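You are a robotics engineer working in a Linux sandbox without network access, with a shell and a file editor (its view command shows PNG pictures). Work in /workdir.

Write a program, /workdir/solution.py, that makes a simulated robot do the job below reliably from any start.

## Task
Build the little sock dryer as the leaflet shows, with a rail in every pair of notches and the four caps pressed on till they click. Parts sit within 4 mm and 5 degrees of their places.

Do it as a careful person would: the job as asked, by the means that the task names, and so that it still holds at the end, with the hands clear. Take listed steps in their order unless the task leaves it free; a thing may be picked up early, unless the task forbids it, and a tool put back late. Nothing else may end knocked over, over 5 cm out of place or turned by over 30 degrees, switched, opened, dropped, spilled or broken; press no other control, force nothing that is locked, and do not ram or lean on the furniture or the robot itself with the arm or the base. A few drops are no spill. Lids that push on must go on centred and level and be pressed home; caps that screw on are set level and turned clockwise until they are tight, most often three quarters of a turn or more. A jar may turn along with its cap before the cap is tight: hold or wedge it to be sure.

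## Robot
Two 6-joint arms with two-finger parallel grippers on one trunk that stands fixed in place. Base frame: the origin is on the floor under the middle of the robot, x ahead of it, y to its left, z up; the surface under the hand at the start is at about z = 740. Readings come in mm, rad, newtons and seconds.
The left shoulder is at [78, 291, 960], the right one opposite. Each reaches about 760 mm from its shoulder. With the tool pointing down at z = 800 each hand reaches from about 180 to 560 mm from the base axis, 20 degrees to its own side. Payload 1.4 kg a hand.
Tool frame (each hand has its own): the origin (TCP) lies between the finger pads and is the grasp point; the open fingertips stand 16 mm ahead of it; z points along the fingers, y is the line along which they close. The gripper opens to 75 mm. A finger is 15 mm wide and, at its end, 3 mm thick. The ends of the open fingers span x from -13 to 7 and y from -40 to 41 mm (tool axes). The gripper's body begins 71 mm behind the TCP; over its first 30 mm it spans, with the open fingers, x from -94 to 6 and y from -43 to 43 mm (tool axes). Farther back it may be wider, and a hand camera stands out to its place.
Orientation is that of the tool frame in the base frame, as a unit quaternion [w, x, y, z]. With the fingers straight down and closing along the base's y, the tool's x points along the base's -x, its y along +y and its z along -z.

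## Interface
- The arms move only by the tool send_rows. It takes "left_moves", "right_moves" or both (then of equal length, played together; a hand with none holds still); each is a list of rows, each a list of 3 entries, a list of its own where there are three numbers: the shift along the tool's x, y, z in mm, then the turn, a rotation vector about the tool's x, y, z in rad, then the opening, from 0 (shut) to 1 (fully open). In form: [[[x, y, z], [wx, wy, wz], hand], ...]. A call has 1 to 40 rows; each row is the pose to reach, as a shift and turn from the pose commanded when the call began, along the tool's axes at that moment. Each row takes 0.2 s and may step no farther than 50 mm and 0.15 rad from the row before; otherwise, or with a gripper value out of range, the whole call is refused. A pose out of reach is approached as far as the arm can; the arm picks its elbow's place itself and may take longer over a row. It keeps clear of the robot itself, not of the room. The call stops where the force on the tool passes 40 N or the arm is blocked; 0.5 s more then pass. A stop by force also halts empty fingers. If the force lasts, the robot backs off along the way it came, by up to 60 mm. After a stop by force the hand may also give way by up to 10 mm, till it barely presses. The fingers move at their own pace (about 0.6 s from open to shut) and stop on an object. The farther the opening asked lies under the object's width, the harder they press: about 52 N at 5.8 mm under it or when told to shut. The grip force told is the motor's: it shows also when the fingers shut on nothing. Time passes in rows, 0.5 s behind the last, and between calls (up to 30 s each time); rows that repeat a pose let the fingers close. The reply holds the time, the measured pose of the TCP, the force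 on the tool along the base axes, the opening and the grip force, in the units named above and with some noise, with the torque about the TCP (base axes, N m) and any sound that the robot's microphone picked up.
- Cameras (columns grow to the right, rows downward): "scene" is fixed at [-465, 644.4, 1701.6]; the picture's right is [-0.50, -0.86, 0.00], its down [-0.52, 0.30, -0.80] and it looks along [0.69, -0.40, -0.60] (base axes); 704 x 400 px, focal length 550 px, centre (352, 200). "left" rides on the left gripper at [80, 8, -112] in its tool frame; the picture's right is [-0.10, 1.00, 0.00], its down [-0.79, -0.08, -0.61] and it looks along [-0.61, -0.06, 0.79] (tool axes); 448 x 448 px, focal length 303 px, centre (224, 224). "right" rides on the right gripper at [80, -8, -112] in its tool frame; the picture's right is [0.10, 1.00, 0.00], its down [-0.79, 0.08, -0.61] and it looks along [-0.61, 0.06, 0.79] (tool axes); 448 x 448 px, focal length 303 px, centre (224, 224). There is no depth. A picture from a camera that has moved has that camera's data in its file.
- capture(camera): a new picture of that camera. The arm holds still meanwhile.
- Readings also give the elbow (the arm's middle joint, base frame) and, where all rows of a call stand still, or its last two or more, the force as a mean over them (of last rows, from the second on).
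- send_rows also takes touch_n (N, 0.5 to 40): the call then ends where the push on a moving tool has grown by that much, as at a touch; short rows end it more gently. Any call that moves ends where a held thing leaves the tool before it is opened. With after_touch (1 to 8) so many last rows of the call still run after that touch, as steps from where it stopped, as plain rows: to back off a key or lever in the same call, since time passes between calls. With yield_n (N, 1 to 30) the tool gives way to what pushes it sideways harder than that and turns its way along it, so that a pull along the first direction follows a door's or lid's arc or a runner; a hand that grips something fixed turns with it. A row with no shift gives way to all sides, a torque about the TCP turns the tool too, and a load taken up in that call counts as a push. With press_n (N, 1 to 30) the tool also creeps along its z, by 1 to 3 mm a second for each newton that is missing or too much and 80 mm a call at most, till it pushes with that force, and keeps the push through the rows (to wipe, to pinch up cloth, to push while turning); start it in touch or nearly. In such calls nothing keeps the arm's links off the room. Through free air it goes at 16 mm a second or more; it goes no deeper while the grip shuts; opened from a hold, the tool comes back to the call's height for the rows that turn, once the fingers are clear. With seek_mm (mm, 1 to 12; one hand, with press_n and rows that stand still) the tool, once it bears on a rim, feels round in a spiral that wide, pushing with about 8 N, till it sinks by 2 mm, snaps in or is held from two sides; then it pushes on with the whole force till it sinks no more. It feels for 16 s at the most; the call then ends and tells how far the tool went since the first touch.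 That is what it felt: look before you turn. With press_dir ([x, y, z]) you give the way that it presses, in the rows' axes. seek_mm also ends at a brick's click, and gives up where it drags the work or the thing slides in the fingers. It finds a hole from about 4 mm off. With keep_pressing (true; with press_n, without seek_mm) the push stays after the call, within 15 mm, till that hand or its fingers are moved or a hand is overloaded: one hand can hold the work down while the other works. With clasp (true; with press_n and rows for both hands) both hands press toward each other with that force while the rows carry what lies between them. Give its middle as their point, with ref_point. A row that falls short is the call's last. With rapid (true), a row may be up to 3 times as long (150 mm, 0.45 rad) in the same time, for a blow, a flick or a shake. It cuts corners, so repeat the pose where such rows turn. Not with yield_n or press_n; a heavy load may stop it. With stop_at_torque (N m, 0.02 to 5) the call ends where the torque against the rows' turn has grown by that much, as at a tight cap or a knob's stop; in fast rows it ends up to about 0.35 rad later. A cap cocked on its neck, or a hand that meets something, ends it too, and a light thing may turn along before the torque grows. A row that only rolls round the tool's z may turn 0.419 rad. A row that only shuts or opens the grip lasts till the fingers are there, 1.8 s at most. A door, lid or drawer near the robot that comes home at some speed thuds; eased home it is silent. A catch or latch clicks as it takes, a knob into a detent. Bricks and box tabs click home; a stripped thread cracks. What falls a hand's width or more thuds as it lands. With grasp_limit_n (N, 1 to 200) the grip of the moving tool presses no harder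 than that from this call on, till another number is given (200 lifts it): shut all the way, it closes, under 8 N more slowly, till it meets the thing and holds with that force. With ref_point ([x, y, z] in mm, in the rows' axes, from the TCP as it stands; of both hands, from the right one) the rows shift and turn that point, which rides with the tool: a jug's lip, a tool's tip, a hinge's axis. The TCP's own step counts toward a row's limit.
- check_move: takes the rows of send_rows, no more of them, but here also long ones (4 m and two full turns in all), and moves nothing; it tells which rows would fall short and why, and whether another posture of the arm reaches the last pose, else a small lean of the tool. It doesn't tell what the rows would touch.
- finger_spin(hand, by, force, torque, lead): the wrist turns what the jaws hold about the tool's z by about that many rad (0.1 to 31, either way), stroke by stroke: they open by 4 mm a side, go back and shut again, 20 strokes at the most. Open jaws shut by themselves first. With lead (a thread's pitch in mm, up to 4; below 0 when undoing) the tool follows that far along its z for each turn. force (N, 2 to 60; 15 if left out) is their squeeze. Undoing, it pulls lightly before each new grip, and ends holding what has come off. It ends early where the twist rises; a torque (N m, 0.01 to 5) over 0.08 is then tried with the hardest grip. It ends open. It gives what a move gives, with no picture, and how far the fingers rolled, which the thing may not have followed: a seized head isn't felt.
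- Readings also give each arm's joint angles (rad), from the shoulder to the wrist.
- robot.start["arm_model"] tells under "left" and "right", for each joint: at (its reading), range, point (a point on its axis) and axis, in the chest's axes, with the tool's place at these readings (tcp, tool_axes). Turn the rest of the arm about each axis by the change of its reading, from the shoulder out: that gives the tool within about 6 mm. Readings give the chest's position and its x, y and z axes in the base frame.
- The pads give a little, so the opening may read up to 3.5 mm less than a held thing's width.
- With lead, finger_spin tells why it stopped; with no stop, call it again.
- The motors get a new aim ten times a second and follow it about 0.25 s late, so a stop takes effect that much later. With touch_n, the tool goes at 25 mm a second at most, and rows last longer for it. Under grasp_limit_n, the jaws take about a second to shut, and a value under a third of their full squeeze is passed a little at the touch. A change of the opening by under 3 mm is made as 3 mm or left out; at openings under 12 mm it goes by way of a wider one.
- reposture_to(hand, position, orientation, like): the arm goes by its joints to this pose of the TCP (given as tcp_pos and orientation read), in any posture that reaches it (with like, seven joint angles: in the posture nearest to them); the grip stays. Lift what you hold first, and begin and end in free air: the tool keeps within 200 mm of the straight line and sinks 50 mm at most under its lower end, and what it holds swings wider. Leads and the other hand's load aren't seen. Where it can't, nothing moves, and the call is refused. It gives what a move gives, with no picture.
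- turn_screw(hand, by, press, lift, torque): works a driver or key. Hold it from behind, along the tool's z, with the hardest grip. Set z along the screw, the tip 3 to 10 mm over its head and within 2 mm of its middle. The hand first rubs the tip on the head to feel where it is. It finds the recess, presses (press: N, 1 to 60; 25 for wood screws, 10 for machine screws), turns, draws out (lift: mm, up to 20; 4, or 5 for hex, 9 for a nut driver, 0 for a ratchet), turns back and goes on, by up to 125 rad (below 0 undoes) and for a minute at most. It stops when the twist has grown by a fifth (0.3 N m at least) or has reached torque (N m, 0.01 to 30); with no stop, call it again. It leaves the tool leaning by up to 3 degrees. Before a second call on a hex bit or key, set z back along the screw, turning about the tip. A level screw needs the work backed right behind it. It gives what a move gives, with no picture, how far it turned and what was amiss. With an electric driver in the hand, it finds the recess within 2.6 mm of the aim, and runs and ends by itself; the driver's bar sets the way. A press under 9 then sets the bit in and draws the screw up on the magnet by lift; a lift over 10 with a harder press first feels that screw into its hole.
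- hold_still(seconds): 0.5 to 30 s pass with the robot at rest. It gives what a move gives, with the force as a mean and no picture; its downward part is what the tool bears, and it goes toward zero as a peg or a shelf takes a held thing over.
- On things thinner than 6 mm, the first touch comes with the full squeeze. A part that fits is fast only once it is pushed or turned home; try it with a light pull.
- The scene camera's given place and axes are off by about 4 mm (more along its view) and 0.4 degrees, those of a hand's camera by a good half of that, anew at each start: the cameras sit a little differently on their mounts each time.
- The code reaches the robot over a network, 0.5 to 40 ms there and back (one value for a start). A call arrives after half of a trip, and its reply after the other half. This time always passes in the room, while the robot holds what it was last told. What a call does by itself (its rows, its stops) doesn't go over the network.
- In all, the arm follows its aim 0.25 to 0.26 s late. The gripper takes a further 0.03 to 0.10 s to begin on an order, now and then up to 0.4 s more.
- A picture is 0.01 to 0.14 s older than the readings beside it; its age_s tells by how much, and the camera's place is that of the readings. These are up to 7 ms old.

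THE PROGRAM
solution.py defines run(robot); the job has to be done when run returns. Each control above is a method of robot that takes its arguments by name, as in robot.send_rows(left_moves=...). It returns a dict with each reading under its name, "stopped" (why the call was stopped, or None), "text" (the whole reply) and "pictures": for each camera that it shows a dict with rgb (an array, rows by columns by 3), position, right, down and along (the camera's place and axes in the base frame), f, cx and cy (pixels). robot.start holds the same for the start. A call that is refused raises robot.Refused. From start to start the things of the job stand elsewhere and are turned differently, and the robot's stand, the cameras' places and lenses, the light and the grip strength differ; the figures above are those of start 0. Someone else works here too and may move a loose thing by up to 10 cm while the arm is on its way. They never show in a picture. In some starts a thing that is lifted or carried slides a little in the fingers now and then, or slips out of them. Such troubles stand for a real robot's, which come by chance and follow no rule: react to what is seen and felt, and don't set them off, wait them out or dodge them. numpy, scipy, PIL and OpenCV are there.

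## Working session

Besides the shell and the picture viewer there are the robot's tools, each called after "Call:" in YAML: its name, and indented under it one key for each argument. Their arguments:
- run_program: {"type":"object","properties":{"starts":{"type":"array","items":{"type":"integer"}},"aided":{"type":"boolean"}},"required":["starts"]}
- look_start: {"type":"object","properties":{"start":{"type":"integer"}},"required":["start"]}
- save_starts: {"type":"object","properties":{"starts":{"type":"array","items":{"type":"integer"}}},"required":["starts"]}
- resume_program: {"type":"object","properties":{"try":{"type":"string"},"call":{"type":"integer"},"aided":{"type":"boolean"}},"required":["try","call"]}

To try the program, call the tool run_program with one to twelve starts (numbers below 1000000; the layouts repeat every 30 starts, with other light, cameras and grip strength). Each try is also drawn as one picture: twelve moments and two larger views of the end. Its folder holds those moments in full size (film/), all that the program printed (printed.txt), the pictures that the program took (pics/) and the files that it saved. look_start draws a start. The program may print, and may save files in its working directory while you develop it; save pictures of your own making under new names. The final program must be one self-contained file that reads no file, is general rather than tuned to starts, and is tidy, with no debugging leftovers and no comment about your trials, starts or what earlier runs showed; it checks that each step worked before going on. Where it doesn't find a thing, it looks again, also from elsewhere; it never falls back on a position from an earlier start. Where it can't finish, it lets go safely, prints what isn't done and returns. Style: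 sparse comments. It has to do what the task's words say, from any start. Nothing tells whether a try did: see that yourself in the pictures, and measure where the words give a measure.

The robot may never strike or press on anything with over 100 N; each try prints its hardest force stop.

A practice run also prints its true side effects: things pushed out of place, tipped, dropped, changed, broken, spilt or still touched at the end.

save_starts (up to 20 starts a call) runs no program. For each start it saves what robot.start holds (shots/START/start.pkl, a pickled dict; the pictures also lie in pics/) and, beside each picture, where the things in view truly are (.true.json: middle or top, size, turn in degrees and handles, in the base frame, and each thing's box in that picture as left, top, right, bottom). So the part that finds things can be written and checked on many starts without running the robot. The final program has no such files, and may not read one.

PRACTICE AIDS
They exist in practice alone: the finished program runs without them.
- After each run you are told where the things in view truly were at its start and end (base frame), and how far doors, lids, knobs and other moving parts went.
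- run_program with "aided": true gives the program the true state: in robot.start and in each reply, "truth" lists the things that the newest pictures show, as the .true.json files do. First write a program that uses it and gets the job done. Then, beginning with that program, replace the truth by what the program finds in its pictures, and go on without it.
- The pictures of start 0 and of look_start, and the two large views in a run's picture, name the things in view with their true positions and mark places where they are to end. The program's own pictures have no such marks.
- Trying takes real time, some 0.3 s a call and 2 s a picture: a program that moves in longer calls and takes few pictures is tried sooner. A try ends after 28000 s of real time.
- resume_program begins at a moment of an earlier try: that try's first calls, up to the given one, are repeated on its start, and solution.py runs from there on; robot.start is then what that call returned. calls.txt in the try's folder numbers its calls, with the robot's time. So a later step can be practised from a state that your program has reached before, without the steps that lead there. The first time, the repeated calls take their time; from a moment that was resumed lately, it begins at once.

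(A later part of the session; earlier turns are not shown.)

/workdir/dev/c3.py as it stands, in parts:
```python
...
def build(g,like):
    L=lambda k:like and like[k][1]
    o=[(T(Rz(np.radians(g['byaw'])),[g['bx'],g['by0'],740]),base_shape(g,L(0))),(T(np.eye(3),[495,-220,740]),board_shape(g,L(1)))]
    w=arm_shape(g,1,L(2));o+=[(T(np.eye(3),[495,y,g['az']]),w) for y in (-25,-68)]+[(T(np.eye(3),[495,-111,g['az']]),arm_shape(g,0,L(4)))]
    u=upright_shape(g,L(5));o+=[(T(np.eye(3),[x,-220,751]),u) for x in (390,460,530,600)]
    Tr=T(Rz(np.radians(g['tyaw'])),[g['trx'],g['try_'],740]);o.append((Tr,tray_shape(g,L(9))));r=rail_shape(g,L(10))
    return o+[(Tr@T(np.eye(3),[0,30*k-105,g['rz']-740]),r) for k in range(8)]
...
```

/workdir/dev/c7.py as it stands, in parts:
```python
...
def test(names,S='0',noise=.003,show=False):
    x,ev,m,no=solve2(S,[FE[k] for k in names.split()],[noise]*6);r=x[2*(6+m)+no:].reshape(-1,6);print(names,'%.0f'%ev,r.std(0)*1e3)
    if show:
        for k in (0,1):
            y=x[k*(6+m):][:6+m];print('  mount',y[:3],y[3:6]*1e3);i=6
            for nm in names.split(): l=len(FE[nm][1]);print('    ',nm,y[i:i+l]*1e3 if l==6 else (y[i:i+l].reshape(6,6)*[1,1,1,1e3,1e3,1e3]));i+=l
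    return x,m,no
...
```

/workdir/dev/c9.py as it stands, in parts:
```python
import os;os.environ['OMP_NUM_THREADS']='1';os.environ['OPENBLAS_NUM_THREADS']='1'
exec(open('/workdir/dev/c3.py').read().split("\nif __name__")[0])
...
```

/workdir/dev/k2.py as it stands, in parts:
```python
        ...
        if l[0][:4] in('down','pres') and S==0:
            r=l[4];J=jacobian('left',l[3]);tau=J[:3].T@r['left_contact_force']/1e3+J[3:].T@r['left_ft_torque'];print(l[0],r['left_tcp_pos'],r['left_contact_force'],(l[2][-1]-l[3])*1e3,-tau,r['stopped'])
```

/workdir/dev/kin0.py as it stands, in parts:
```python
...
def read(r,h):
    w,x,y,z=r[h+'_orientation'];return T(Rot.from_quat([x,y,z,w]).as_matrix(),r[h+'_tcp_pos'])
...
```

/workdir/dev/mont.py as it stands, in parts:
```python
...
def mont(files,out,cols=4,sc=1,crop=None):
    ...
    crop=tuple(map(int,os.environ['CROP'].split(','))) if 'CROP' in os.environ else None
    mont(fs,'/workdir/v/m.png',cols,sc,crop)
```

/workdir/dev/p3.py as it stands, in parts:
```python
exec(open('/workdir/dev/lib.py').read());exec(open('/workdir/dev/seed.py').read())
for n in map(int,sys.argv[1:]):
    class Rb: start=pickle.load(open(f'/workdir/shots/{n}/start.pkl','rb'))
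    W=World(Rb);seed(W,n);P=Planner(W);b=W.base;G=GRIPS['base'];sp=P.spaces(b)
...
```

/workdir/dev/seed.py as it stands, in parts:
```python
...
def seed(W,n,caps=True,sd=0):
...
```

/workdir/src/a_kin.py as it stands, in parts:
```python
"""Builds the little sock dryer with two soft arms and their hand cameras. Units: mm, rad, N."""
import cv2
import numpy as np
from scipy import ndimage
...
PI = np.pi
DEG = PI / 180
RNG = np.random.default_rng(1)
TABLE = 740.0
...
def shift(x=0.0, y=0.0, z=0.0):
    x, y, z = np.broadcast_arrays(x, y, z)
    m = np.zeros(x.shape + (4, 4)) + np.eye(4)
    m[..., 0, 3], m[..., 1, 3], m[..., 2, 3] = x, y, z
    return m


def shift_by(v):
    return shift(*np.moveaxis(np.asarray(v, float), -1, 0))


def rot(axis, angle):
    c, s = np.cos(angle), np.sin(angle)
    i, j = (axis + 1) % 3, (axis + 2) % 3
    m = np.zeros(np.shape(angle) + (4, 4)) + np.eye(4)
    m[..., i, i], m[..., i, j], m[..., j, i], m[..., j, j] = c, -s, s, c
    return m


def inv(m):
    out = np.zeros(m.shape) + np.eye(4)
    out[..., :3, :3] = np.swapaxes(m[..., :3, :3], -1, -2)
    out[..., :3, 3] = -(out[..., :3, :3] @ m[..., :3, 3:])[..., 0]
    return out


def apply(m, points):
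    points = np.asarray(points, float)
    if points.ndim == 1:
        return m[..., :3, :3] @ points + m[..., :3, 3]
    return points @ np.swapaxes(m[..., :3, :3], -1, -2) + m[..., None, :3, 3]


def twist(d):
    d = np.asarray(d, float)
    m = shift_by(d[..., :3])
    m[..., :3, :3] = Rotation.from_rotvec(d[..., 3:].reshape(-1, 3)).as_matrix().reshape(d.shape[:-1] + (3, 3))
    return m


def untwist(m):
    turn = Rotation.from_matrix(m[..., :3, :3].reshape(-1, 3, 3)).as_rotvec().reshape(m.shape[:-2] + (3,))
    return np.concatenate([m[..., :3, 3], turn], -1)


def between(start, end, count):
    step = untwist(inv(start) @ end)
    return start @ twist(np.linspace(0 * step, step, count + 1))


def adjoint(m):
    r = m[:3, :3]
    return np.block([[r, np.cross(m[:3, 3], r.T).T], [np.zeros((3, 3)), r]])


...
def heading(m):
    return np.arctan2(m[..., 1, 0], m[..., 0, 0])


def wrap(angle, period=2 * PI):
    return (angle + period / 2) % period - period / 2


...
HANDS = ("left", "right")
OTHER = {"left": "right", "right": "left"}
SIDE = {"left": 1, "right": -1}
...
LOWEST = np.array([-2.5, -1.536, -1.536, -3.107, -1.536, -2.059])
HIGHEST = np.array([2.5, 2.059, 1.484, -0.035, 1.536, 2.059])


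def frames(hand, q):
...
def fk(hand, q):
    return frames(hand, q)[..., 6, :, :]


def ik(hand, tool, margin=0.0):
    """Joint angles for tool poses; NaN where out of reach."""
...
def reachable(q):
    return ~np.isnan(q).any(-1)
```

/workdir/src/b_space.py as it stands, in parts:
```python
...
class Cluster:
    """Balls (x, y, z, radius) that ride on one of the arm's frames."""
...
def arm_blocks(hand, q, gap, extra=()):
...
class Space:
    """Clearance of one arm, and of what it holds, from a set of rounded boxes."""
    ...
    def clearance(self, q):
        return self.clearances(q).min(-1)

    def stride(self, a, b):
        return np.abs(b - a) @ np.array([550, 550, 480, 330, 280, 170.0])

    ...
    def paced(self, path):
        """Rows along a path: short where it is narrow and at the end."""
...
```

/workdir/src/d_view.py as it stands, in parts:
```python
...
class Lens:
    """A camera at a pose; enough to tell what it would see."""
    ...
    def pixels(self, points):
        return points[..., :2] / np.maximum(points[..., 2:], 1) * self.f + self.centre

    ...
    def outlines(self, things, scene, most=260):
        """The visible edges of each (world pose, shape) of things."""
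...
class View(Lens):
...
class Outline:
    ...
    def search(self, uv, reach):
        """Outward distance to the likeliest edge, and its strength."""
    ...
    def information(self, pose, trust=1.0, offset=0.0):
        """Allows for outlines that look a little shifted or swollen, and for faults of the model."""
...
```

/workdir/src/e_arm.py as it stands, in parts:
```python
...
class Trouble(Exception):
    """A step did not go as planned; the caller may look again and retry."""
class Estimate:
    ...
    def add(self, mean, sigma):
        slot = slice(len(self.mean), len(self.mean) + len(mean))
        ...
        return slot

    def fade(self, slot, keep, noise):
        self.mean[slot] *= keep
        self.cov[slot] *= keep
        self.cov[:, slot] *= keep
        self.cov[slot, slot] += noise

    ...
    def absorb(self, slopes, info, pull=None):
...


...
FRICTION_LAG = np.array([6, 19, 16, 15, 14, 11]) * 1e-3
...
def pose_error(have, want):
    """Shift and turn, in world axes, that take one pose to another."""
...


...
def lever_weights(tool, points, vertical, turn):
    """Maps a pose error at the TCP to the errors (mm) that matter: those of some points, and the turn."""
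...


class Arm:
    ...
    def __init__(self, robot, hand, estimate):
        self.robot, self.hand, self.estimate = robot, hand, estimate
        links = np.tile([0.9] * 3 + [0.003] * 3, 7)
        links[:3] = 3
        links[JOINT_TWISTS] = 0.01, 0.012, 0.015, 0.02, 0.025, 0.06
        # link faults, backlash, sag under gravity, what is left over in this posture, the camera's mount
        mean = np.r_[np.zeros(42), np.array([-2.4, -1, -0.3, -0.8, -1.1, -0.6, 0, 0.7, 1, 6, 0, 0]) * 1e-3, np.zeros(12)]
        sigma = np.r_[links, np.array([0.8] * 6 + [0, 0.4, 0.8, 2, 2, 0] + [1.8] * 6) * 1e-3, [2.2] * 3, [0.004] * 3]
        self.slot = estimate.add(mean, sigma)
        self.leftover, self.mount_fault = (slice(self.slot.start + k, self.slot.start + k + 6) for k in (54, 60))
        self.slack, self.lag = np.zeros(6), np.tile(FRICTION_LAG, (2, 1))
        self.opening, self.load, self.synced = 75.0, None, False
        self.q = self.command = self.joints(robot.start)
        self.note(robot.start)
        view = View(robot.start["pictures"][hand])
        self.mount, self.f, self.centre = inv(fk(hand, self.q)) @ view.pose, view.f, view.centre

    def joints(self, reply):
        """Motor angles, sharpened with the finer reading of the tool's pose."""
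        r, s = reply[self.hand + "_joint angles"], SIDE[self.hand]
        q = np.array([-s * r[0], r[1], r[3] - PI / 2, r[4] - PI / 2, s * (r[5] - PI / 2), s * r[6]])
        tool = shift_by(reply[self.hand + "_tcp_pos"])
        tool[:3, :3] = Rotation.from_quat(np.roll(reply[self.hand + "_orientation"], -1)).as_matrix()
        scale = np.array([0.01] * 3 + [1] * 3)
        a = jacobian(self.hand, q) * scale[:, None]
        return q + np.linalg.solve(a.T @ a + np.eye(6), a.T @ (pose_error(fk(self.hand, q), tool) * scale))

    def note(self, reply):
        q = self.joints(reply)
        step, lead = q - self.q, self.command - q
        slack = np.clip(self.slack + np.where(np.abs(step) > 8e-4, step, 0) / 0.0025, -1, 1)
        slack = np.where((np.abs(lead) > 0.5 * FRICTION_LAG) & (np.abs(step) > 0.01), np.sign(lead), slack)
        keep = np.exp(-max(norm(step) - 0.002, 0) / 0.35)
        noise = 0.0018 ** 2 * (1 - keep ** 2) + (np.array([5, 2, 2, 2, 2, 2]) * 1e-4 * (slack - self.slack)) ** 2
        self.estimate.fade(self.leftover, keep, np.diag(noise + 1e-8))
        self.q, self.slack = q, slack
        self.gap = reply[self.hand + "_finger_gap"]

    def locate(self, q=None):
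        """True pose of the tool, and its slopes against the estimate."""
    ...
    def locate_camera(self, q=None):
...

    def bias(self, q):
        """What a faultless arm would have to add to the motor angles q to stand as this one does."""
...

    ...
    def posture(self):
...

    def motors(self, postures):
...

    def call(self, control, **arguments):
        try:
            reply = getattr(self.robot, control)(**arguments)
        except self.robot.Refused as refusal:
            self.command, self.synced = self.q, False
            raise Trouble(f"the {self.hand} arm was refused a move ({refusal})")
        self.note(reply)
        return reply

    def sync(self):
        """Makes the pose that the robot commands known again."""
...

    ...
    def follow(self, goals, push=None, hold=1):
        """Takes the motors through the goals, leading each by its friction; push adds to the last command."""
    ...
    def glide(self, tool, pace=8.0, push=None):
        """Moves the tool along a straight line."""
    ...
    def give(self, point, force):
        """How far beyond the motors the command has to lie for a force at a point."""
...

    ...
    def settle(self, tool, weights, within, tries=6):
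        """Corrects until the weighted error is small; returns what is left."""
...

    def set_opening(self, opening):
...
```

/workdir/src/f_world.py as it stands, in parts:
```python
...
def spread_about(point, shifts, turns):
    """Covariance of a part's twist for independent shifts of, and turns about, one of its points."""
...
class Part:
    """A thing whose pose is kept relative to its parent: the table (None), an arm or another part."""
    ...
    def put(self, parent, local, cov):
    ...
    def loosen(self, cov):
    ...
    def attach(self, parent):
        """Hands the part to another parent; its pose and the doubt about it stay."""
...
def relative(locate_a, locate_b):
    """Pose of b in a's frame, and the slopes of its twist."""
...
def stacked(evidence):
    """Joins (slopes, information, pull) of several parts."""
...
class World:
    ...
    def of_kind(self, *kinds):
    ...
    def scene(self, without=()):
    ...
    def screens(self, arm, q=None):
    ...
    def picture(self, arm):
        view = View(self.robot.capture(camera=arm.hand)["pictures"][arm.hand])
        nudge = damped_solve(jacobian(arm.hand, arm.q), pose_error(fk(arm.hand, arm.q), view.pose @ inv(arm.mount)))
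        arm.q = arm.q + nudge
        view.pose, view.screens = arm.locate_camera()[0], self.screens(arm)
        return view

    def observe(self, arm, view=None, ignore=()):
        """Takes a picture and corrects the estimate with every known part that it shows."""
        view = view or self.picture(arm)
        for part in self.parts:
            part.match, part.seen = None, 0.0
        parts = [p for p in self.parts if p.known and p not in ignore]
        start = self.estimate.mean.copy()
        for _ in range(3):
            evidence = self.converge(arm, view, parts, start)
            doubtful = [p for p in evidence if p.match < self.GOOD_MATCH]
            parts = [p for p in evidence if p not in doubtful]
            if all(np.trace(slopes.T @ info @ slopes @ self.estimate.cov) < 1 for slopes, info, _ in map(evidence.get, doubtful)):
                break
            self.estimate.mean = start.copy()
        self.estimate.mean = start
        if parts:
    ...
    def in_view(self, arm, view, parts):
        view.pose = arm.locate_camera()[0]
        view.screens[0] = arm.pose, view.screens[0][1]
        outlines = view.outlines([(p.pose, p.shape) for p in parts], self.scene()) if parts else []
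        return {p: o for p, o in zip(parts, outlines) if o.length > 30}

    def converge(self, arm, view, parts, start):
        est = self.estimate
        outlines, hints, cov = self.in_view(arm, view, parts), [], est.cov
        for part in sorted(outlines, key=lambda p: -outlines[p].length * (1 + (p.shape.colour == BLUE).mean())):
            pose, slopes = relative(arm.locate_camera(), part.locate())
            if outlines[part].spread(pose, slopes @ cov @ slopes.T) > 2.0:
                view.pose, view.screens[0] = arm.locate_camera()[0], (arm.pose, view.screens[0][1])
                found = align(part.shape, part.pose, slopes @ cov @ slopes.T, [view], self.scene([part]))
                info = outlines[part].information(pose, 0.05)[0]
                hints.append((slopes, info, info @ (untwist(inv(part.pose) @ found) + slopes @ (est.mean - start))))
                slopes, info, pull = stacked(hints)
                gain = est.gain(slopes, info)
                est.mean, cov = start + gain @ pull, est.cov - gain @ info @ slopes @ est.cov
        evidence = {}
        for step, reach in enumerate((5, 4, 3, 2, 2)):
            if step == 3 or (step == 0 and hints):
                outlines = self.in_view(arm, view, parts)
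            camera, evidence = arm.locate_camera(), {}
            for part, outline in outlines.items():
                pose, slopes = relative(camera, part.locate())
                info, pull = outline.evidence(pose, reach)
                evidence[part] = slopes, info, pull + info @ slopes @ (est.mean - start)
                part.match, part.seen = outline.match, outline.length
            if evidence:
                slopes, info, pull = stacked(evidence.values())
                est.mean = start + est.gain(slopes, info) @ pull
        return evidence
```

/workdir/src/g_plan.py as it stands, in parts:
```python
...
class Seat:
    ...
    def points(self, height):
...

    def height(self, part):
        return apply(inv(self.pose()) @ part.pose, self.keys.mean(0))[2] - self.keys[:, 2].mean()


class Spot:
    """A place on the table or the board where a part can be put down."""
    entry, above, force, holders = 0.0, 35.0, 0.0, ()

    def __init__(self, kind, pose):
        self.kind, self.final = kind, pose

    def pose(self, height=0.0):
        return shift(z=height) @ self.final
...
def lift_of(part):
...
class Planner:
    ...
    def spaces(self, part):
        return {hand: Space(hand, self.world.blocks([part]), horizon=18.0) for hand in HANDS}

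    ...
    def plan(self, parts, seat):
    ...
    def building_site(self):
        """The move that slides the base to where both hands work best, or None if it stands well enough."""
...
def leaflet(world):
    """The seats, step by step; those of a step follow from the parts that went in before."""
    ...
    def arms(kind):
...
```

```bash
cd /workdir; cat > src/i_work.py <<'E'
# ---------------------------------------------------------------- skills

def pad_spread(local, along, across, pitch, cant):
    """Doubt about a held part: it may slide and pitch between the pads, but hardly move across them."""
    about = adjoint(inv(local))
    return about @ spread_about((0, 0, 6), (along, across, along), (cant, pitch, cant)) @ about.T


def flat_spread(part, shifts, turn, rise=0.05, tilt=0.01):
    """Doubt about a part that may have slid on the table."""
    about = adjoint(inv(part.pose) @ shift_by(part.middle))
    return about @ spread_about((0, 0, 0), (shifts, shifts, rise), (tilt, tilt, turn)) @ about.T


def misfit_slopes(part, seat):
    """Slopes of how far a part's key points lie from its holders' axes."""
    def point_slopes(thing, point):
        pose, slopes = thing.locate()
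        return np.diag([1, 1, 0.6]) @ pose[:3, :3] @ np.c_[np.eye(3), np.cross(point, np.eye(3))] @ slopes
    rise = (0, 0, seat.height(part))
    keys = seat.keys if part.pose[:3, 0] @ seat.pose()[:3, 0] > 0 else seat.keys[::-1]
    rows = [point_slopes(part, key) - point_slopes(holder, np.add(point, rise)) for key, (holder, point) in zip(keys, seat.holders)]
    return np.vstack(rows) / np.sqrt(len(rows))


def doubt(slopes, cov):
    return np.sqrt(np.trace(slopes @ cov @ slopes.T))


class Hands:
    """Moving about, looking, picking and placing."""

    def __init__(self, world):
        self.world, self.arms, self.estimate = world, world.arms, world.estimate

    def other(self, arm):
        return self.arms[OTHER[arm.hand]]

    def space(self, arm, without=(), also=()):
        other, load = self.other(arm), arm.load
        blocks = self.world.blocks([load, *without]) + arm_blocks(other.hand, other.posture, other.gap) + list(also)
        balls = load and Cluster(6, np.c_[apply(load.local, load.shape.balls[:, :3]), load.shape.balls[:, 3]])
        return Space(arm.hand, blocks, arm.gap, balls)

    def travel(self, arm, posture, make_way=True):
        if not reachable(posture):
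            raise Trouble(f"the {arm.hand} arm cannot reach its goal")
        if not arm.synced:
            arm.sync()
        space = self.space(arm)
        if make_way and not self.parked(self.other(arm)):
            other = self.other(arm)
            line = np.linspace(arm.posture, posture, 12)
            if Space(arm.hand, arm_blocks(other.hand, other.posture, other.gap), 75.0, space.load, 80.0).clearance(line).min() < 60:
                self.park(other)
                space = self.space(arm)
        path = space.path(arm.posture, posture)
        if path is None:
            raise Trouble(f"no free way for the {arm.hand} arm")
        dbg("travel", arm.hand, len(path), "clear %.0f" % space.clearance(space.paced(path)).min())
        arm.follow(arm.motors([path[0], *space.paced(path)])[1:], hold=2)

    def parked(self, arm):
        return np.abs(arm.q - PARKED[arm.hand]).max() < 0.2

    def park(self, arm):
        if not self.parked(arm):
            self.travel(arm, PARKED[arm.hand], False)

    def viewpoints(self, arm, target, near, far, also=(), count=5000):
        """Free postures in which the camera has a point well in view."""
        rise = np.arcsin(RNG.uniform(0.05, 1, count))
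        aim = rot(2, RNG.uniform(-PI, PI, count)) @ rot(1, PI / 2 + rise) @ rot(2, RNG.uniform(-PI, PI, count))
        cameras = shift_by(target) @ aim @ shift(z=-RNG.uniform(near, far, count)) @ rot(0, -12 * DEG)
        q = ik(arm.hand, cameras @ inv(arm.mount), 0.12)
        q = q[reachable(q)]
        return q[self.space(arm, also=also).clearance(q) > 28] if len(q) else q

    def worth(self, arm, posture, slopes, parts):
        """The doubt that would be left after a picture from a posture."""
        world, guess = self.world, copy.deepcopy(self.estimate)
        q = posture - arm.bias(arm.q)
        camera = arm.locate_camera(q)
        lens = Lens(camera[0], arm.f, arm.centre, world.screens(arm, q))
        guess.fade(arm.leftover, 0, 0.003 ** 2 * np.eye(6))
        evidence = []
        for part, outline in zip(parts, lens.outlines([(p.pose, p.shape) for p in parts], world.scene(), 70)):
            if outline.length > 30:
                pose, part_slopes = relative(camera, part.locate())
                evidence.append((part_slopes, *outline.information(pose, np.where(outline.silhouette, 0.5, 0.15))))
        if evidence:
            guess.absorb(*stacked(evidence)[:2])
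        return doubt(slopes, guess.cov)

    def watch(self, arm, part, seat, also=(), stay=True):
        """Brings an arm to where it sees best how a part lies to its seat, and looks."""
        slopes, parts = misfit_slopes(part, seat), [part] + [holder for holder, _ in seat.holders]
        target = seat.points(seat.height(part)).mean(0)
        size = 130 + 1.1 * np.ptp(seat.keys[:, 0])
        postures = list(self.viewpoints(arm, target, size, size + 170, also)[:16])
        if stay and self.space(arm, also=also).clearance(arm.posture)[0] > 20:
            postures.append(arm.posture)
        space = self.space(arm)
        costs = [self.worth(arm, q, slopes, parts) + space.stride(arm.posture, q) / 12000 for q in postures]
        for k in np.argsort(costs)[:3]:
            try:
                if np.abs(postures[k] - arm.posture).max() > 0.01:
                    arm.set_opening(75.0)
                    self.travel(arm, postures[k], False)
                dbg("watch expects %.2f of" % costs[k], len(costs))
                return self.world.observe(arm)
            except Trouble:
                continue

    def measure(self, arm, part, seat, also, wanted=0.5):
        """Looks until it is known well enough how a held part lies to its seat."""
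        self.world.observe(arm)
        for look in range(2):
            left = doubt(misfit_slopes(part, seat), self.estimate.cov)
            dbg("doubt %.2f" % left, "misfit", seat.misfit(part))
            if left < wanted * (1 + 0.6 * look):
                break
            self.watch(self.other(arm), part, seat, also, look == 0)
        dbg("doubt %.2f" % doubt(misfit_slopes(part, seat), self.estimate.cov), "misfit", seat.misfit(part))

    # -- taking

    def take(self, move):
        arm, part = self.arms[move.hand], move.part

        def tool(back=0.0):
            return part.pose @ move.from_twin @ move.grip @ shift(z=-back)

        arm.set_opening(move.opening)
        self.travel(arm, ik(arm.hand, tool(move.standoff + 12)))
        self.world.observe(arm)
        within = np.clip((move.opening - move.width) / 6, 0.8, 1.8)
        weights = np.diag([1, 1, 0.7, 30, 30, 30])
        arm.glide(tool(move.standoff - 6))
        dbg("take settle %.1f" % arm.settle(tool(move.standoff - 6), weights, 1.3 * within, 4))
        arm.glide(tool(), 5.0)
        dbg("take at", pose_error(arm.pose, tool()) * [1, 1, 1, 57, 57, 57])
        arm.settle(tool(), weights, 1.3 * within, 3)
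        dbg("take at", pose_error(arm.pose, tool()) * [1, 1, 1, 57, 57, 57])
        slip = untwist(inv(arm.pose) @ tool()) * (1, 0, 1, 0, 1, 0)
        arm.set_opening(0.0)
        dbg("gap", arm.gap, move.width)
        if not -4.5 < arm.gap - move.width < 2.5:
            arm.set_opening(move.opening)
            arm.glide(arm.pose @ shift(z=-move.standoff))
            raise Trouble(f"the {part.kind} was not gripped")
        local = twist(slip) @ inv(move.grip)
        part.put(arm, local, pad_spread(local, 1.3, 0.5, 1.3, 0.6))
        arm.load = part

    def lift(self, arm, height):
        arm.glide(shift(z=height) @ arm.pose, 6.0)
        dbg("lifted gap", arm.gap)

    # -- leaving

    def holding(self, move, height):
        """The tool pose that holds the part at a height over its seat."""
        return move.seat.pose(height) @ move.to_twin @ inv(move.part.local)

    def lower(self, move, height, stride):
        """Guides the part down to a height over its seat, pushing harder where it sticks."""
        arm, part, seat = self.arms[move.hand], move.part, move.seat
        force = 0.0
        for _ in range(40):
            now = seat.height(part)
            if now < height + 1.5:
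                return True
            push = arm.give(seat.points(now).mean(0), -force * seat.pose()[:3, 2])
            arm.glide(self.holding(move, max(now - (stride if force == 0 else 5), height - 1)), 4.0, push)
            dbg("lower %.1f -> %.1f F %.0f" % (now, seat.height(part), force), seat.misfit(part), "f", arm.force)
            if now - seat.height(part) > 1.5:
                force = max(force - 1, 0) * (now - seat.height(part) < 8)
            elif force >= seat.force:
                return False
            else:
                force = min(1.5 * force + 2, seat.force)
        return False

    def insert(self, move):
        arm, part, seat = self.arms[move.hand], move.part, move.seat
        self.travel(arm, ik(arm.hand, self.holding(move, seat.above)))
        arm.glide(self.holding(move, seat.entry + 12))
        tools = [self.holding(move, h) for h in np.linspace(0, seat.entry + 12, 3)] + [self.holding(move, 0) @ shift(z=-move.standoff - 20)]
        swept = [b for q in ik(arm.hand, np.array(tools)) if reachable(q) for b in arm_blocks(arm.hand, q, move.opening)]
        for attempt in range(3):
            self.measure(arm, part, seat, swept)
            hover = self.holding(move, seat.entry + 4)
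            arm.glide(hover, 4.0)
            dbg("hover", seat.misfit(part))
            weights = lever_weights(hover, apply(part.pose, seat.keys), 0.3, 35)
            dbg("settle %.2f" % arm.settle(hover, weights, 0.9, 8), seat.misfit(part))
            if self.lower(move, seat.entry - 7, 12):
                break
            arm.glide(self.holding(move, seat.entry + 10))
            self.jostled(move)
        else:
            raise Trouble(f"the {part.kind} does not go in")
        self.lower(move, -6, 22)
        self.jostled(move)
        self.world.observe(self.other(arm))
        dbg("pressed", seat.misfit(part))
        arm.follow([arm.q], np.zeros(6))
        self.release(move)

    def jostled(self, move):
        base = self.world.base
        base.loosen(flat_spread(base, 1.0, 0.4))
        move.part.loosen(pad_spread(move.part.local, 1.0, 0.15, 1.0, 0.3))

    def release(self, move):
        arm, part = self.arms[move.hand], move.part
        arm.set_opening(move.opening)
        arm.load = None
        part.attach(self.world.base if move.seat.holders else None)
        part.loosen(spread_about(part.shape.middle, 1.0, 0.8))
        arm.glide(arm.pose @ shift(z=-move.standoff - 8), 6.0)

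    def slide(self, move):
        arm, base = self.arms[move.hand], move.part
        self.take(move)
        way = ik(arm.hand, shift(z=1) @ between(base.pose, move.seat.final, 40) @ inv(base.local))
        if reachable(way).all():
            arm.follow(arm.motors(way)[1:])
        dbg("slid", untwist(inv(move.seat.final) @ base.pose) * [1, 1, 1, 57, 57, 57])
        flat = shift(*base.pose[:2, 3], TABLE) @ rot(2, heading(base.pose))
        self.release(move)
        base.put(None, flat, 0)
        base.loosen(flat_spread(base, 5, 2.5))
E
python3 - <<'E'
s=open('/workdir/src/a_kin.py').read()
s=s.replace("import cv2\n","import copy\n\nimport cv2\n")
s=s.replace("HIGHEST = np.array([2.5, 2.059, 1.484, -0.035, 1.536, 2.059])\n","HIGHEST = np.array([2.5, 2.059, 1.484, -0.035, 1.536, 2.059])\nPARKED = {hand: np.array([0.45 * SIDE[hand], -0.45, 0.1, -0.3, 0, 0]) for hand in HANDS}\n")
open('/workdir/src/a_kin.py','w').write(s)
s=open('/workdir/src/g_plan.py').read()
s=s.replace('''    def height(self, part):
        return apply(inv(self.pose()) @ part.pose, self.keys.mean(0))[2] - self.keys[:, 2].mean()
''','''    def height(self, part):
        return apply(inv(self.pose()) @ part.pose, self.keys.mean(0))[2] - self.keys[:, 2].mean()

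    def misfit(self, part):
        """A part's shift along and across the seat, its height, and in degrees its turn and lean."""
        height = self.height(part)
        pose = inv(self.pose(height)) @ part.pose
        offset = apply(pose, self.keys.mean(0)) - self.keys.mean(0)
        turn = wrap(heading(pose), PI) * (len(self.keys) == 2)
        lean = np.arcsin(abs(pose[2, 0])) if self.kind == "rail" else np.arccos(min(pose[2, 2], 1))
        return np.array([offset[0], offset[1], height, turn / DEG, lean / DEG])
''')
s=s.replace("        return {hand: Space(hand, self.world.blocks([part]), horizon=18.0) for hand in HANDS}","""        blocks = self.world.blocks([part])
        return {hand: Space(hand, blocks + arm_blocks(other, PARKED[other], 75.0), horizon=18.0) for hand, other in OTHER.items()}""")
open('/workdir/src/g_plan.py','w').write(s)
s=open('/workdir/src/e_arm.py').read()
s=s.replace('''        self.gap = reply[self.hand + "_finger_gap"]
''','''        self.gap, self.force = reply[self.hand + "_finger_gap"], np.array(reply[self.hand + "_contact_force"])
''')
s=s.replace('''        self.note(reply)
        return reply
''','''        self.note(reply)
        dbg_reply(reply)
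        return reply
''')
open('/workdir/src/e_arm.py','w').write(s)
s=open('/workdir/src/f_world.py').read()
s=s.replace('''        view.pose, view.screens = arm.locate_camera()[0], self.screens(arm)
        return view

    def in_view''','''        view.pose, view.screens = arm.locate_camera()[0], self.screens(arm)
        dbg_view(self, arm, view)
        return view

    def calibrate_mount(self, arm, view):
        """Finds the open fingertips in a picture, and so where the camera sits on the hand."""
        tips = Part("fingertips", self.estimate)
        tips.put(arm, np.eye(4), spread_about((0, 0, 10), 0.2, 0.1))
        bare = copy.copy(view)
        bare.screens = [(np.eye(4), SHAPES["cap"])]
        evidence = self.converge(arm, bare, [tips], start := self.estimate.mean.copy())
        self.estimate.mean = start
        if evidence and tips.match > 0.55:
            self.estimate.absorb(*evidence[tips])
        dbg("mount", arm.hand, tips.match, self.estimate.mean[arm.mount_fault][:3])
        self.estimate.drop_last(6)

    def in_view''')
s=s.replace("        view.screens[0] = arm.pose, view.screens[0][1]\n","        view.screens[:1] = [(arm.pose, shape) for _, shape in view.screens[:1]]\n")
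s=s.replace("""                view.pose, view.screens[0] = arm.locate_camera()[0], (arm.pose, view.screens[0][1])
""","""                self.in_view(arm, view, [])
""")
s=s.replace('bare.screens = [(np.eye(4), SHAPES["cap"])]','bare.screens = []')
open('/workdir/src/f_world.py','w').write(s)
s=open('/workdir/src/e_arm.py').read()
s=s.replace("    def fade(self","    def drop_last(self, count):\n        self.mean, self.cov = self.mean[:-count], self.cov[:-count, :-count]\n\n    def fade(self")
open('/workdir/src/e_arm.py','w').write(s)
E
cat > dev/harness.py <<'E'
"""dev harness: loads src/*.py as module 'core', logs, records replies, checkpoints"""
import os,sys,glob,pickle,time,types,re,traceback
os.environ.setdefault('OMP_NUM_THREADS','1');os.environ.setdefault('OPENBLAS_NUM_THREADS','1')
core=types.ModuleType('core');sys.modules['core']=core
for _f in sorted(glob.glob('/workdir/src/[a-y]_*.py')): exec(compile(open(_f).read(),_f,'exec'),core.__dict__)
from core import *
cv2.setNumThreads(1)
np.set_printoptions(precision=1,suppress=True,linewidth=190)
class G: n=0;pic=0;out=sys.stdout;t0=time.time();clock=0;save=False
def dbg(*a): print('[%d]'%G.n,*[np.round(x,2) if isinstance(x,float) else x for x in a],file=G.out,flush=True)
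def overlay(view,world,sc=2,things=None):
    im=cv2.resize(view.rgb,None,fx=sc,fy=sc,interpolation=cv2.INTER_CUBIC);things=things or world.scene()
    if things:
      for (m,sh),o in zip(things,view.outlines(things,things,500)):
        for p,s in zip((view.pixels(apply(inv(view.pose)@m,o.points))+.5)*sc-.5,o.silhouette): cv2.circle(im,(int(p[0]*4),int(p[1]*4)),3,(255,0,0) if s else (255,255,0),-1,cv2.LINE_AA,2)
    return im
def show(ims,cols=2,f='/workdir/v/m.png'):
    ims=list(ims);ims+=[ims[0]*0]*(-len(ims)%cols);cv2.imwrite(f,np.vstack([np.hstack(ims[i:i+cols]) for i in range(0,len(ims),cols)])[...,::-1])
def name(w,p): return p.kind[:2]+str(w.of_kind(p.kind).index(p))
def dbg_view(w,arm,view):
    dbg('see',arm.hand[0],' '.join('%s:%.2f/%d'%(name(w,p),p.match,p.seen) for p in w.parts if p.match is not None))
    if G.save: cv2.imwrite('o%04d.jpg'%G.n,overlay(view,w)[...,::-1],[1,88])
def dbg_reply(r):
    if r.get('stopped'): dbg('STOPPED',r['stopped'])
    for k in r:
        if 'sound' in k or 'heard' in k or 'reach' in k: dbg('REPLY',k,r[k])
core.dbg,core.dbg_view,core.dbg_reply=dbg,dbg_view,dbg_reply
class Proxy:
    real=None;rec=None
    def __getstate__(s): return {'x':1}
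    def __getattr__(s,k):
        if k.startswith('__'): raise AttributeError(k)
        if k in('start','Refused'): return getattr(Proxy.real,k)
        def f(**a):
            r=getattr(Proxy.real,k)(**a);G.n+=1;G.clock=r.get('clock',G.clock)
            if Proxy.rec: pickle.dump((G.n,k,a,r),Proxy.rec);Proxy.rec.flush()
            return r
        return f
class Pk(pickle.Pickler):
    def persistent_id(s,o):
        if isinstance(o,Shape):
            for k,v in SHAPES.items():
                if v is o: return k
class Up(pickle.Unpickler):
    def persistent_load(s,k): return SHAPES[k]
def checkpoint(state,tag=''):
    dbg('CHECKPOINT',tag,'clock %.0f real %.0f cpu %.0f'%(G.clock,time.time()-G.t0,time.process_time()))
    if G.save: Pk(open('ck%04d.pkl'%G.n,'wb')).dump((state,G.n,core.RNG.bit_generator.state))
def restore(f):
    state,G.n,core.RNG.bit_generator.state=Up(open(f,'rb')).load();return state
def begin(robot):
    Proxy.real=robot;Proxy.rec=open('rec.pkl','wb');pickle.dump((0,'start',{},robot.start),Proxy.rec);G.out=open('log.txt','w');G.save=True
    return Proxy(),int(re.search(r'start(\d+)',os.getcwd()).group(1))
def records(d):
    out=[];f=open(d+'/rec.pkl','rb')
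    try:
        while 1: out.append(pickle.load(f))
    except EOFError: return out
exec(open('/workdir/dev/seed.py').read())
E
cat > dev/lib.py <<'E'
import sys;sys.path.insert(0,'/workdir/dev')
from harness import *
E
cat > dev/ov.py <<'E'
# ov.py RUN START cols scale n n n  [CROP env]
import sys,glob,os;sys.path.insert(0,'/workdir/dev')
from mont import mont
d='/workdir/runs/%03d_start%s'%(int(sys.argv[1]),sys.argv[2]);fs=[]
for n in sys.argv[5:]:
    a,b=(map(int,n.split('-')) if '-' in n else (int(n),int(n)));fs+=[f for f in sorted(glob.glob(d+'/o*.jpg')) if a<=int(os.path.basename(f)[1:5])<=b]
mont(fs,'/workdir/v/m.png',int(sys.argv[3]),float(sys.argv[4]),tuple(map(int,os.environ['CROP'].split(','))) if 'CROP' in os.environ else None)
E
cat > solution.py <<'E'
exec(open('/workdir/dev/lib.py').read())
def run(robot):
    robot,n=begin(robot)
    try:
        W=World(robot);H=Hands(W);P=Planner(W);seed(W,n,caps=False)
        for a in W.arms.values():
            v=View(robot.start['pictures'][a.hand]);W.calibrate_mount(a,v);a.sync();a.follow(np.linspace(a.q,a.q-[0,.25,0,0,0,0],5)[1:]);H.park(a)
        for a in W.arms.values():
            for T in (W.base,W.board if a.hand=='right' else W.tray,W.base):
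                H.travel(a,H.viewpoints(a,T.middle,350,450)[0]);W.observe(a)
            H.park(a)
        checkpoint(W,'seen')
        m=P.building_site()
        if m: H.slide(m);a=W.arms[m.hand];W.observe(a);H.travel(a,H.viewpoints(a,W.base.middle,300,400)[0]);W.observe(a);dbg(W.base.pose[:3,3],heading(W.base.pose)/DEG)
        for k,seat in enumerate(leaflet(W)):
            checkpoint(W,seat.kind)
            if k==4: break
            m=P.plan([p for p in W.of_kind(seat.kind) if p.seat is None],seat);a=W.arms[m.hand];dbg('MOVE',m.hand,name(W,m.part),m.cost,m.width,inv(m.grip)[:3,2:].T)
            h=lift_of(m.part);H.take(m);H.lift(a,h);H.insert(m);seat.part=m.part;m.part.seat=seat
            W.observe(a);W.observe(H.other(a));dbg('DONE',seat.misfit(m.part))
    except Exception: traceback.print_exc(file=G.out);traceback.print_exc()
E
cat > dev/fake.py <<'E'
# ideal stand-in robot with blank pictures, to catch plain errors before a real run
exec(open('/workdir/dev/lib.py').read())
class Fake:
    class Refused(Exception): pass
    def __init__(s,n):
        s.start=pickle.load(open(f'/workdir/shots/{n}/start.pkl','rb'));W=World(s);s.q={h:a.q for h,a in W.arms.items()};s.c=dict(s.q);s.m={h:a.mount for h,a in W.arms.items()};s.g={h:75 for h in HANDS}
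    def reply(s):
        r={'stopped':None,'text':''}
        for h,q in s.q.items():
            T=fk(h,q);k=SIDE[h];r[h+'_tcp_pos']=T[:3,3];r[h+'_orientation']=np.roll(Rotation.from_matrix(T[:3,:3]).as_quat(),1);r[h+'_finger_gap']=s.g[h];r[h+'_contact_force']=[0,0,0]
            r[h+'_joint angles']=[-k*q[0],q[1],0,q[2]+PI/2,q[3]+PI/2,k*q[4]+PI/2,k*q[5]]
        return r
    def reposture_to(s,hand,**k): s.c[hand]=s.q[hand];return s.reply()
    def send_rows(s,**k):
        for h in HANDS:
            T=fk(h,s.c[h])
            for r in k.get(h+'_moves',[]):
                s.c[h]=ik(h,T@twist(np.r_[r[0],r[1]]));s.q[h]=np.clip(s.q[h],s.c[h]-FRICTION_LAG,s.c[h]+FRICTION_LAG);s.g[h]=max(r[2]*75,11)
        return s.reply()
    def capture(s,camera):
        T=fk(camera,s.q[camera])@s.m[camera];p=dict(s.start['pictures'][camera]);p.update(rgb=p['rgb']*0+100,position=T[:3,3],right=T[:3,0],down=T[:3,1],along=T[:3,2]);return {'pictures':{camera:p}}
n=int(sys.argv[1]);os.makedirs(f'/tmp/start{n}',exist_ok=True);os.chdir(f'/tmp/start{n}');exec(open('/workdir/solution.py').read());run(Fake(n))
E
time python3 dev/fake.py 0; head -70 /tmp/start0/log.txt | cut -c1-200
```

```text
[0] mount left 0.77 [-0.6 -0.5  1.2]
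[2] travel left 2 clear 40
[3] mount right 0.75 [0.8 1.2 1.8]
[5] travel right 2 clear 40
[6] travel left 2 clear 40
[8] see l ba0:0.00/1119 bo0:0.00/128 tr0:0.00/287 wi0:0.00/229 wi1:0.00/44 ra0:0.00/360 ra1:0.00/317 ra2:0.00/263 ra3:0.00/202 ra4:0.00/68
[8] travel left 2 clear 40
[10] see l ba0:0.00/205 tr0:0.00/377 ra0:0.00/290 ra1:0.00/334 ra2:0.00/325 ra3:0.00/322 ra4:0.00/325 ra5:0.00/344 ra6:0.00/364 ra7:0.00/352
[10] travel left 2 clear 40
[12] see l ba0:0.00/1129 bo0:0.00/340 tr0:0.00/154 wi0:0.00/461 wi1:0.00/184 ra0:0.00/325 ra1:0.00/178
[12] travel left 2 clear 40
[13] travel right 4 clear 27
[15] see r ba0:0.00/1157 bo0:0.00/164 tr0:0.00/274 wi0:0.00/398 ra0:0.00/308 ra1:0.00/277 ra2:0.00/249 ra3:0.00/227 ra4:0.00/200 ra5:0.00/194 ra6:0.00/189 ra7:0.00/184
[15] travel right 4 clear 21
[17] see r ba0:0.00/587 bo0:0.00/795 tr0:0.00/131 up0:0.00/349 up1:0.00/513 up2:0.00/405 up3:0.00/306 wi0:0.00/225 wi1:0.00/252 na0:0.00/216 na1:0.00/204 ra0:0.00/186 ra1:0.00/151 ra2:0.00/127 ra3:0.0
[17] travel right 4 clear 30
[20] see r ba0:0.00/1023 tr0:0.00/113 ra0:0.00/184 ra1:0.00/87 ra2:0.00/78 ra3:0.00/69 ra4:0.00/60 ra5:0.00/52 ra6:0.00/43 ra7:0.00/36
[20] travel right 4 clear 23
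[22] CHECKPOINT seen clock 0 real 9 cpu 11
[23] travel left 2 clear 33
[25] see l ba0:0.00/695 bo0:0.00/60 tr0:0.00/77
[26] take settle 0.4
[27] take at [ 0.6  2.1  0.  -0.1  0.   0.2]
[27] take at [ 0.6  2.1  0.  -0.1  0.   0.2]
[28] gap 11 12.0
[30] slid [-0.4  2.2  0.3  0.1  0.1  0.3]
[33] see l ba0:0.00/691 bo0:0.00/109 wi0:0.00/234 wi1:0.00/103 na0:0.00/55
[33] travel left 2 clear 33
[35] see l ba0:0.00/1602 bo0:0.00/267 tr0:0.00/72 up1:0.00/66 up2:0.00/58 wi0:0.00/159 wi1:0.00/101 na0:0.00/105 na1:0.00/102 ra0:0.00/55
[35] [446.6 168.2 740. ] -24.56
[35] CHECKPOINT upright clock 0 real 15 cpu 18
[35] MOVE left up0 4.65 13 [[ -0.8  -0.   -0.6]
 [149.2   0.  129.3]]
[36] travel left 2 clear 28
[38] see l up0:0.00/442 up1:0.00/460 up2:0.00/494 up3:0.00/480
[39] take settle 0.1
[40] take at [-0.7 -0.2 -0.1  0.   0.  -0.1]
[40] take at [-0.7 -0.2 -0.1  0.   0.  -0.1]
[41] gap 11 13
[42] lifted gap 11
[42] travel left 2 clear 16
[45] see l tr0:0.00/39 up0:0.00/313 ra0:0.00/51 ra1:0.00/39
[45] doubt 22.84 misfit [-0.6 -0.  43.7  0.   0.1]
[45] travel right 5 clear 29
[46] watch expects 1.23 of 17
[47] see r ba0:0.00/750 bo0:0.00/45 up0:0.00/398
[47] doubt 22.84 misfit [-0.6 -0.  43.7  0.   0.1]
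[47] travel right 12 clear 21
[50] watch expects 1.04 of 16
[51] see r ba0:0.00/886 bo0:0.00/40 tr0:0.00/107 up0:0.00/395 ra0:0.00/42
[51] doubt 22.84 misfit [-0.6 -0.  43.7  0.   0.1]
[52] hover [-0.  -0.  35.7  0.   0. ]
[52] settle 0.06 [-0.  -0.  35.7  0.   0. ]
[53] lower 35.7 -> 24.2 F 0 [ 0.1 -0.  24.2  0.   0. ] f [0 0 0]
[54] lower 24.2 -> 2.8 F 0 [ 0.3 -0.   2.8  0.   0.1] f [0 0 0]
[55] lower 2.8 -> -7.1 F 0 [ 0.  -0.  -7.1  0.   0. ] f [0 0 0]
[56] see r ba0:0.00/867 bo0:0.00/40 tr0:0.00/107 up0:0.00/388 ra0:0.00/42
[56] pressed [ 0.  -0.  -7.1  0.   0. ]
[60] see l tr0:0.00/104 up0:0.00/443 ra0:0.00/154 ra1:0.00/101
[61] see r ba0:0.00/867 bo0:0.00/40 tr0:0.00/107 up0:0.00/400 ra0:0.00/42
[61] DONE [ 0.  -0.  -7.1  0.   0. ]
[61] CHECKPOINT upright clock 0 real 24 cpu 26
[61] MOVE left up1 4.86 13 [[ -0.9  -0.   -0.5]
 [140.4   0.   84.5]]
[61] travel right 6 clear 16
[63] travel left 2 clear 22
[65] see l up1:0.00/508 up2:0.00/397 up3:0.00/529
[67] take settle 0.6
[68] take at [-0.3 -0.1  0.  -0.   0.  -0.1]
[68] take at [-0.3 -0.1  0.  -0.   0.  -0.1]Traceback (most recent call last):
  File "<string>", line 19, in run
  File "/workdir/src/i_work.py", line 135, in take
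    self.travel(arm, ik(arm.hand, tool(move.standoff + 12)))
    ~~~~~~~~~~~^^^^^^^^^^^^^^^^^^^^^^^^^^^^^^^^^^^^^^^^^^^^^
  File "/workdir/src/i_work.py", line 55, in travel
    self.park(other)
    ~~~~~~~~~^^^^^^^
  File "/workdir/src/i_work.py", line 68, in park
    self.travel(arm, PARKED[arm.hand], False)
    ~~~~~~~~~~~^^^^^^^^^^^^^^^^^^^^^^^^^^^^^^
  File "/workdir/src/i_work.py", line 59, in travel
    raise Trouble(f"no free way for the {arm.hand} arm")
core.Trouble: no free way for the right arm

real	0m52.200s
user	0m50.720s
sys	0m1.180s
```

```bash
cd /workdir; python3 - <<'E'
s=open('src/i_work.py').read()
s=s.replace('''                self.park(other)
                space = self.space(arm)''','''                try:
                    self.park(other)
                except Trouble:
                    self.park(arm)
                    self.park(other)
                space = self.space(arm)''')
open('src/i_work.py','w').write(s)
E
time python3 dev/fake.py 0; grep -v see /tmp/start0/log.txt | tail -n +48 | grep -E "travel|CHECK|MOVE|Trou" | cut -c1-200
```

```text
[61] travel right 6 clear 16
[63] travel left 2 clear 22
[70] travel left 7 clear 21
[73] travel right 7 clear 22
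[76] travel right 2 clear 32
[88] CHECKPOINT upright clock 0 real 34 cpu 36
[88] MOVE left up2 3.79 13 [[ -0.9  -0.   -0.3]
[88] travel left 3 clear 22
[90] travel right 6 clear 22
[92] travel left 3 clear 22
[98] travel left 6 clear 22
[102] travel right 2 clear 38
[104] travel right 2 clear 40
[116] CHECKPOINT upright clock 0 real 52 cpu 55
[116] MOVE right up3 4.13 13 [[ -0.6  -0.   -0.8]
[117] travel right 3 clear 21
[123] travel left 2 clear 30
[124] travel right 2 clear 16
[128] travel left 2 clear 27
[130] travel left 2 clear 25
[142] CHECKPOINT wide clock 0 real 62 cpu 64
real	1m4.644s
user	1m3.625s
sys	0m0.928s
```

Call:
run_program:
  starts: [0,2]

```text
start 0: the program ran to its end; ended at 350 s after 157 calls; force stops 0; side effects: none; picture: runs/011_start0/film.png
truly, at the start (base frame, mm): dryer base middle [541.0, 163.0, 760.0], turned 9.0 degrees; drying rail middle [494.0, 565.0, 771.0], turned 16.0 degrees; drying rail middle [502.0, 536.0, 771.0], turned 16.0 degrees; drying rail middle [510.0, 508.0, 771.0], turned 16.0 degrees; drying rail middle [518.0, 479.0, 771.0], turned 16.0 degrees; drying rail middle [526.0, 450.0, 771.0], turned 16.0 degrees; drying rail middle [534.0, 421.0, 771.0], turned 16.0 degrees; drying rail middle [542.0, 392.0, 771.0], turned 16.0 degrees; drying rail middle [550.0, 363.0, 771.0], turned 16.0 degrees; dryer upright middle [390.0, -220.0, 876.0], turned -90.0 degrees; dryer upright middle [460.0, -220.0, 876.0], turned -90.0 degrees; dryer upright middle [530.0, -220.0, 876.0], turned -90.0 degrees; dryer upright middle [600.0, -220.0, 876.0], turned -90.0 degrees; wide dryer arm middle [495.0, -25.0, 764.0], turned 0.0 degrees; wide dryer arm middle [495.0, -68.0, 764.0], turned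 0.0 degrees; narrow dryer arm middle [495.0, -111.0, 764.0], turned 0.0 degrees
truly, at the end (base frame, mm): dryer base middle [441.0, 126.0, 760.0], turned 0.0 degrees; drying rail middle [494.0, 565.0, 771.0], turned 16.0 degrees; drying rail middle [502.0, 536.0, 771.0], turned 16.0 degrees; drying rail middle [510.0, 508.0, 771.0], turned 16.0 degrees; drying rail middle [518.0, 479.0, 771.0], turned 16.0 degrees; drying rail middle [526.0, 450.0, 771.0], turned 16.0 degrees; drying rail middle [534.0, 421.0, 771.0], turned 16.0 degrees; drying rail middle [542.0, 392.0, 771.0], turned 16.0 degrees; drying rail middle [550.0, 363.0, 771.0], turned 16.0 degrees; dryer upright middle [571.0, 156.0, 873.0], turned 0.0 degrees; dryer upright middle [571.0, 98.0, 873.0], turned -14.0 degrees; dryer upright middle [311.0, 155.0, 873.0], turned -44.0 degrees; dryer upright middle [311.0, 97.0, 873.0], turned 15.0 degrees; wide dryer arm middle [495.0, -25.0, 764.0], turned 0.0 degrees; wide dryer arm middle [495.0, -68.0, 764.0], turned 0.0 degrees; narrow dryer arm middle [495.0, -111.0, 764.0], turned 0.0 degrees

start 2: the program ran to its end; ended at 171 s after 60 calls; force stops 0; side effects: airer post is still touched; picture: runs/011_start2/film.png
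truly, at the start (base frame, mm): dryer base middle [623.0, 6.0, 760.0], turned 1.0 degrees; drying rail middle [572.0, 470.0, 771.0], turned -15.0 degrees; drying rail middle [564.0, 441.0, 771.0], turned -15.0 degrees; drying rail middle [556.0, 412.0, 771.0], turned -15.0 degrees; drying rail middle [549.0, 382.0, 771.0], turned -15.0 degrees; drying rail middle [541.0, 353.0, 771.0], turned -15.0 degrees; drying rail middle [534.0, 324.0, 771.0], turned -15.0 degrees; drying rail middle [526.0, 295.0, 771.0], turned -15.0 degrees; drying rail middle [518.0, 266.0, 771.0], turned -15.0 degrees; dryer upright middle [440.0, -370.0, 876.0], turned -90.0 degrees; dryer upright middle [510.0, -370.0, 876.0], turned -90.0 degrees; dryer upright middle [580.0, -370.0, 876.0], turned -90.0 degrees; dryer upright middle [650.0, -370.0, 876.0], turned -90.0 degrees; wide dryer arm middle [545.0, -175.0, 764.0], turned 0.0 degrees; wide dryer arm middle [530.0, -234.0, 764.0], turned 177.0 degrees; narrow dryer arm middle [701.0, -338.0, 764.0], turned 95.0 degrees
truly, at the end (base frame, mm): dryer base middle [503.0, 55.0, 760.0], turned -57.0 degrees; drying rail middle [572.0, 470.0, 771.0], turned -15.0 degrees; drying rail middle [564.0, 441.0, 771.0], turned -15.0 degrees; drying rail middle [556.0, 412.0, 771.0], turned -15.0 degrees; drying rail middle [549.0, 382.0, 771.0], turned -15.0 degrees; drying rail middle [541.0, 353.0, 771.0], turned -15.0 degrees; drying rail middle [534.0, 324.0, 771.0], turned -15.0 degrees; drying rail middle [526.0, 295.0, 771.0], turned -15.0 degrees; drying rail middle [518.0, 266.0, 771.0], turned -15.0 degrees; dryer upright middle [457.0, 181.0, 873.0], turned -27.0 degrees; dryer upright middle [510.0, -370.0, 876.0], turned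 -90.0 degrees; dryer upright middle [580.0, -370.0, 876.0], turned -90.0 degrees; dryer upright middle [650.0, -370.0, 876.0], turned -90.0 degrees; wide dryer arm middle [545.0, -175.0, 764.0], turned 0.0 degrees; wide dryer arm middle [530.0, -234.0, 764.0], turned 177.0 degrees; narrow dryer arm middle [701.0, -338.0, 764.0], turned 95.0 degrees
Traceback (most recent call last):
  File "solution.py", line 19, in run
    h=lift_of(m.part);H.take(m);H.lift(a,h);H.insert(m);seat.part=m.part;m.part.seat=seat
                                            ~~~~~~~~^^^
  File "/workdir/src/i_work.py", line 208, in insert
    self.lower(move, -6, 22)
    ~~~~~~~~~~^^^^^^^^^^^^^^
  File "/workdir/src/i_work.py", line 179, in lower
    arm.glide(self.holding(move, max(now - (stride if force == 0 else 5), height - 1)), 4.0, push)
    ~~~~~~~~~^^^^^^^^^^^^^^^^^^^^^^^^^^^^^^^^^^^^^^^^^^^^^^^^^^^^^^^^^^^^^^^^^^^^^^^^^^^^^^^^^^^^^
  File "/workdir/src/e_arm.py", line 218, in glide
    self.follow((motors + np.linspace(self.q - motors[0], 0, count + 1))[1:], push)
    ~~~~~~~~~~~^^^^^^^^^^^^^^^^^^^^^^^^^^^^^^^^^^^^^^^^^^^^^^^^^^^^^^^^^^^^^^^^^^^^
  File "/workdir/src/e_arm.py", line 203, in follow
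    self.send(commands + commands[-1:] * hold)
    ~~~~~~~~~^^^^^^^^^^^^^^^^^^^^^^^^^^^^^^^^^
  File "/workdir/src/e_arm.py", line 188, in send
    raise Trouble(f"the {self.hand} arm was stopped ({reply['stopped'] or 'out of reach'})")
core.Trouble: the right arm was stopped (stopped in row 7 (right hand): the arm was blocked; the commanded pose is now the measured one)
```

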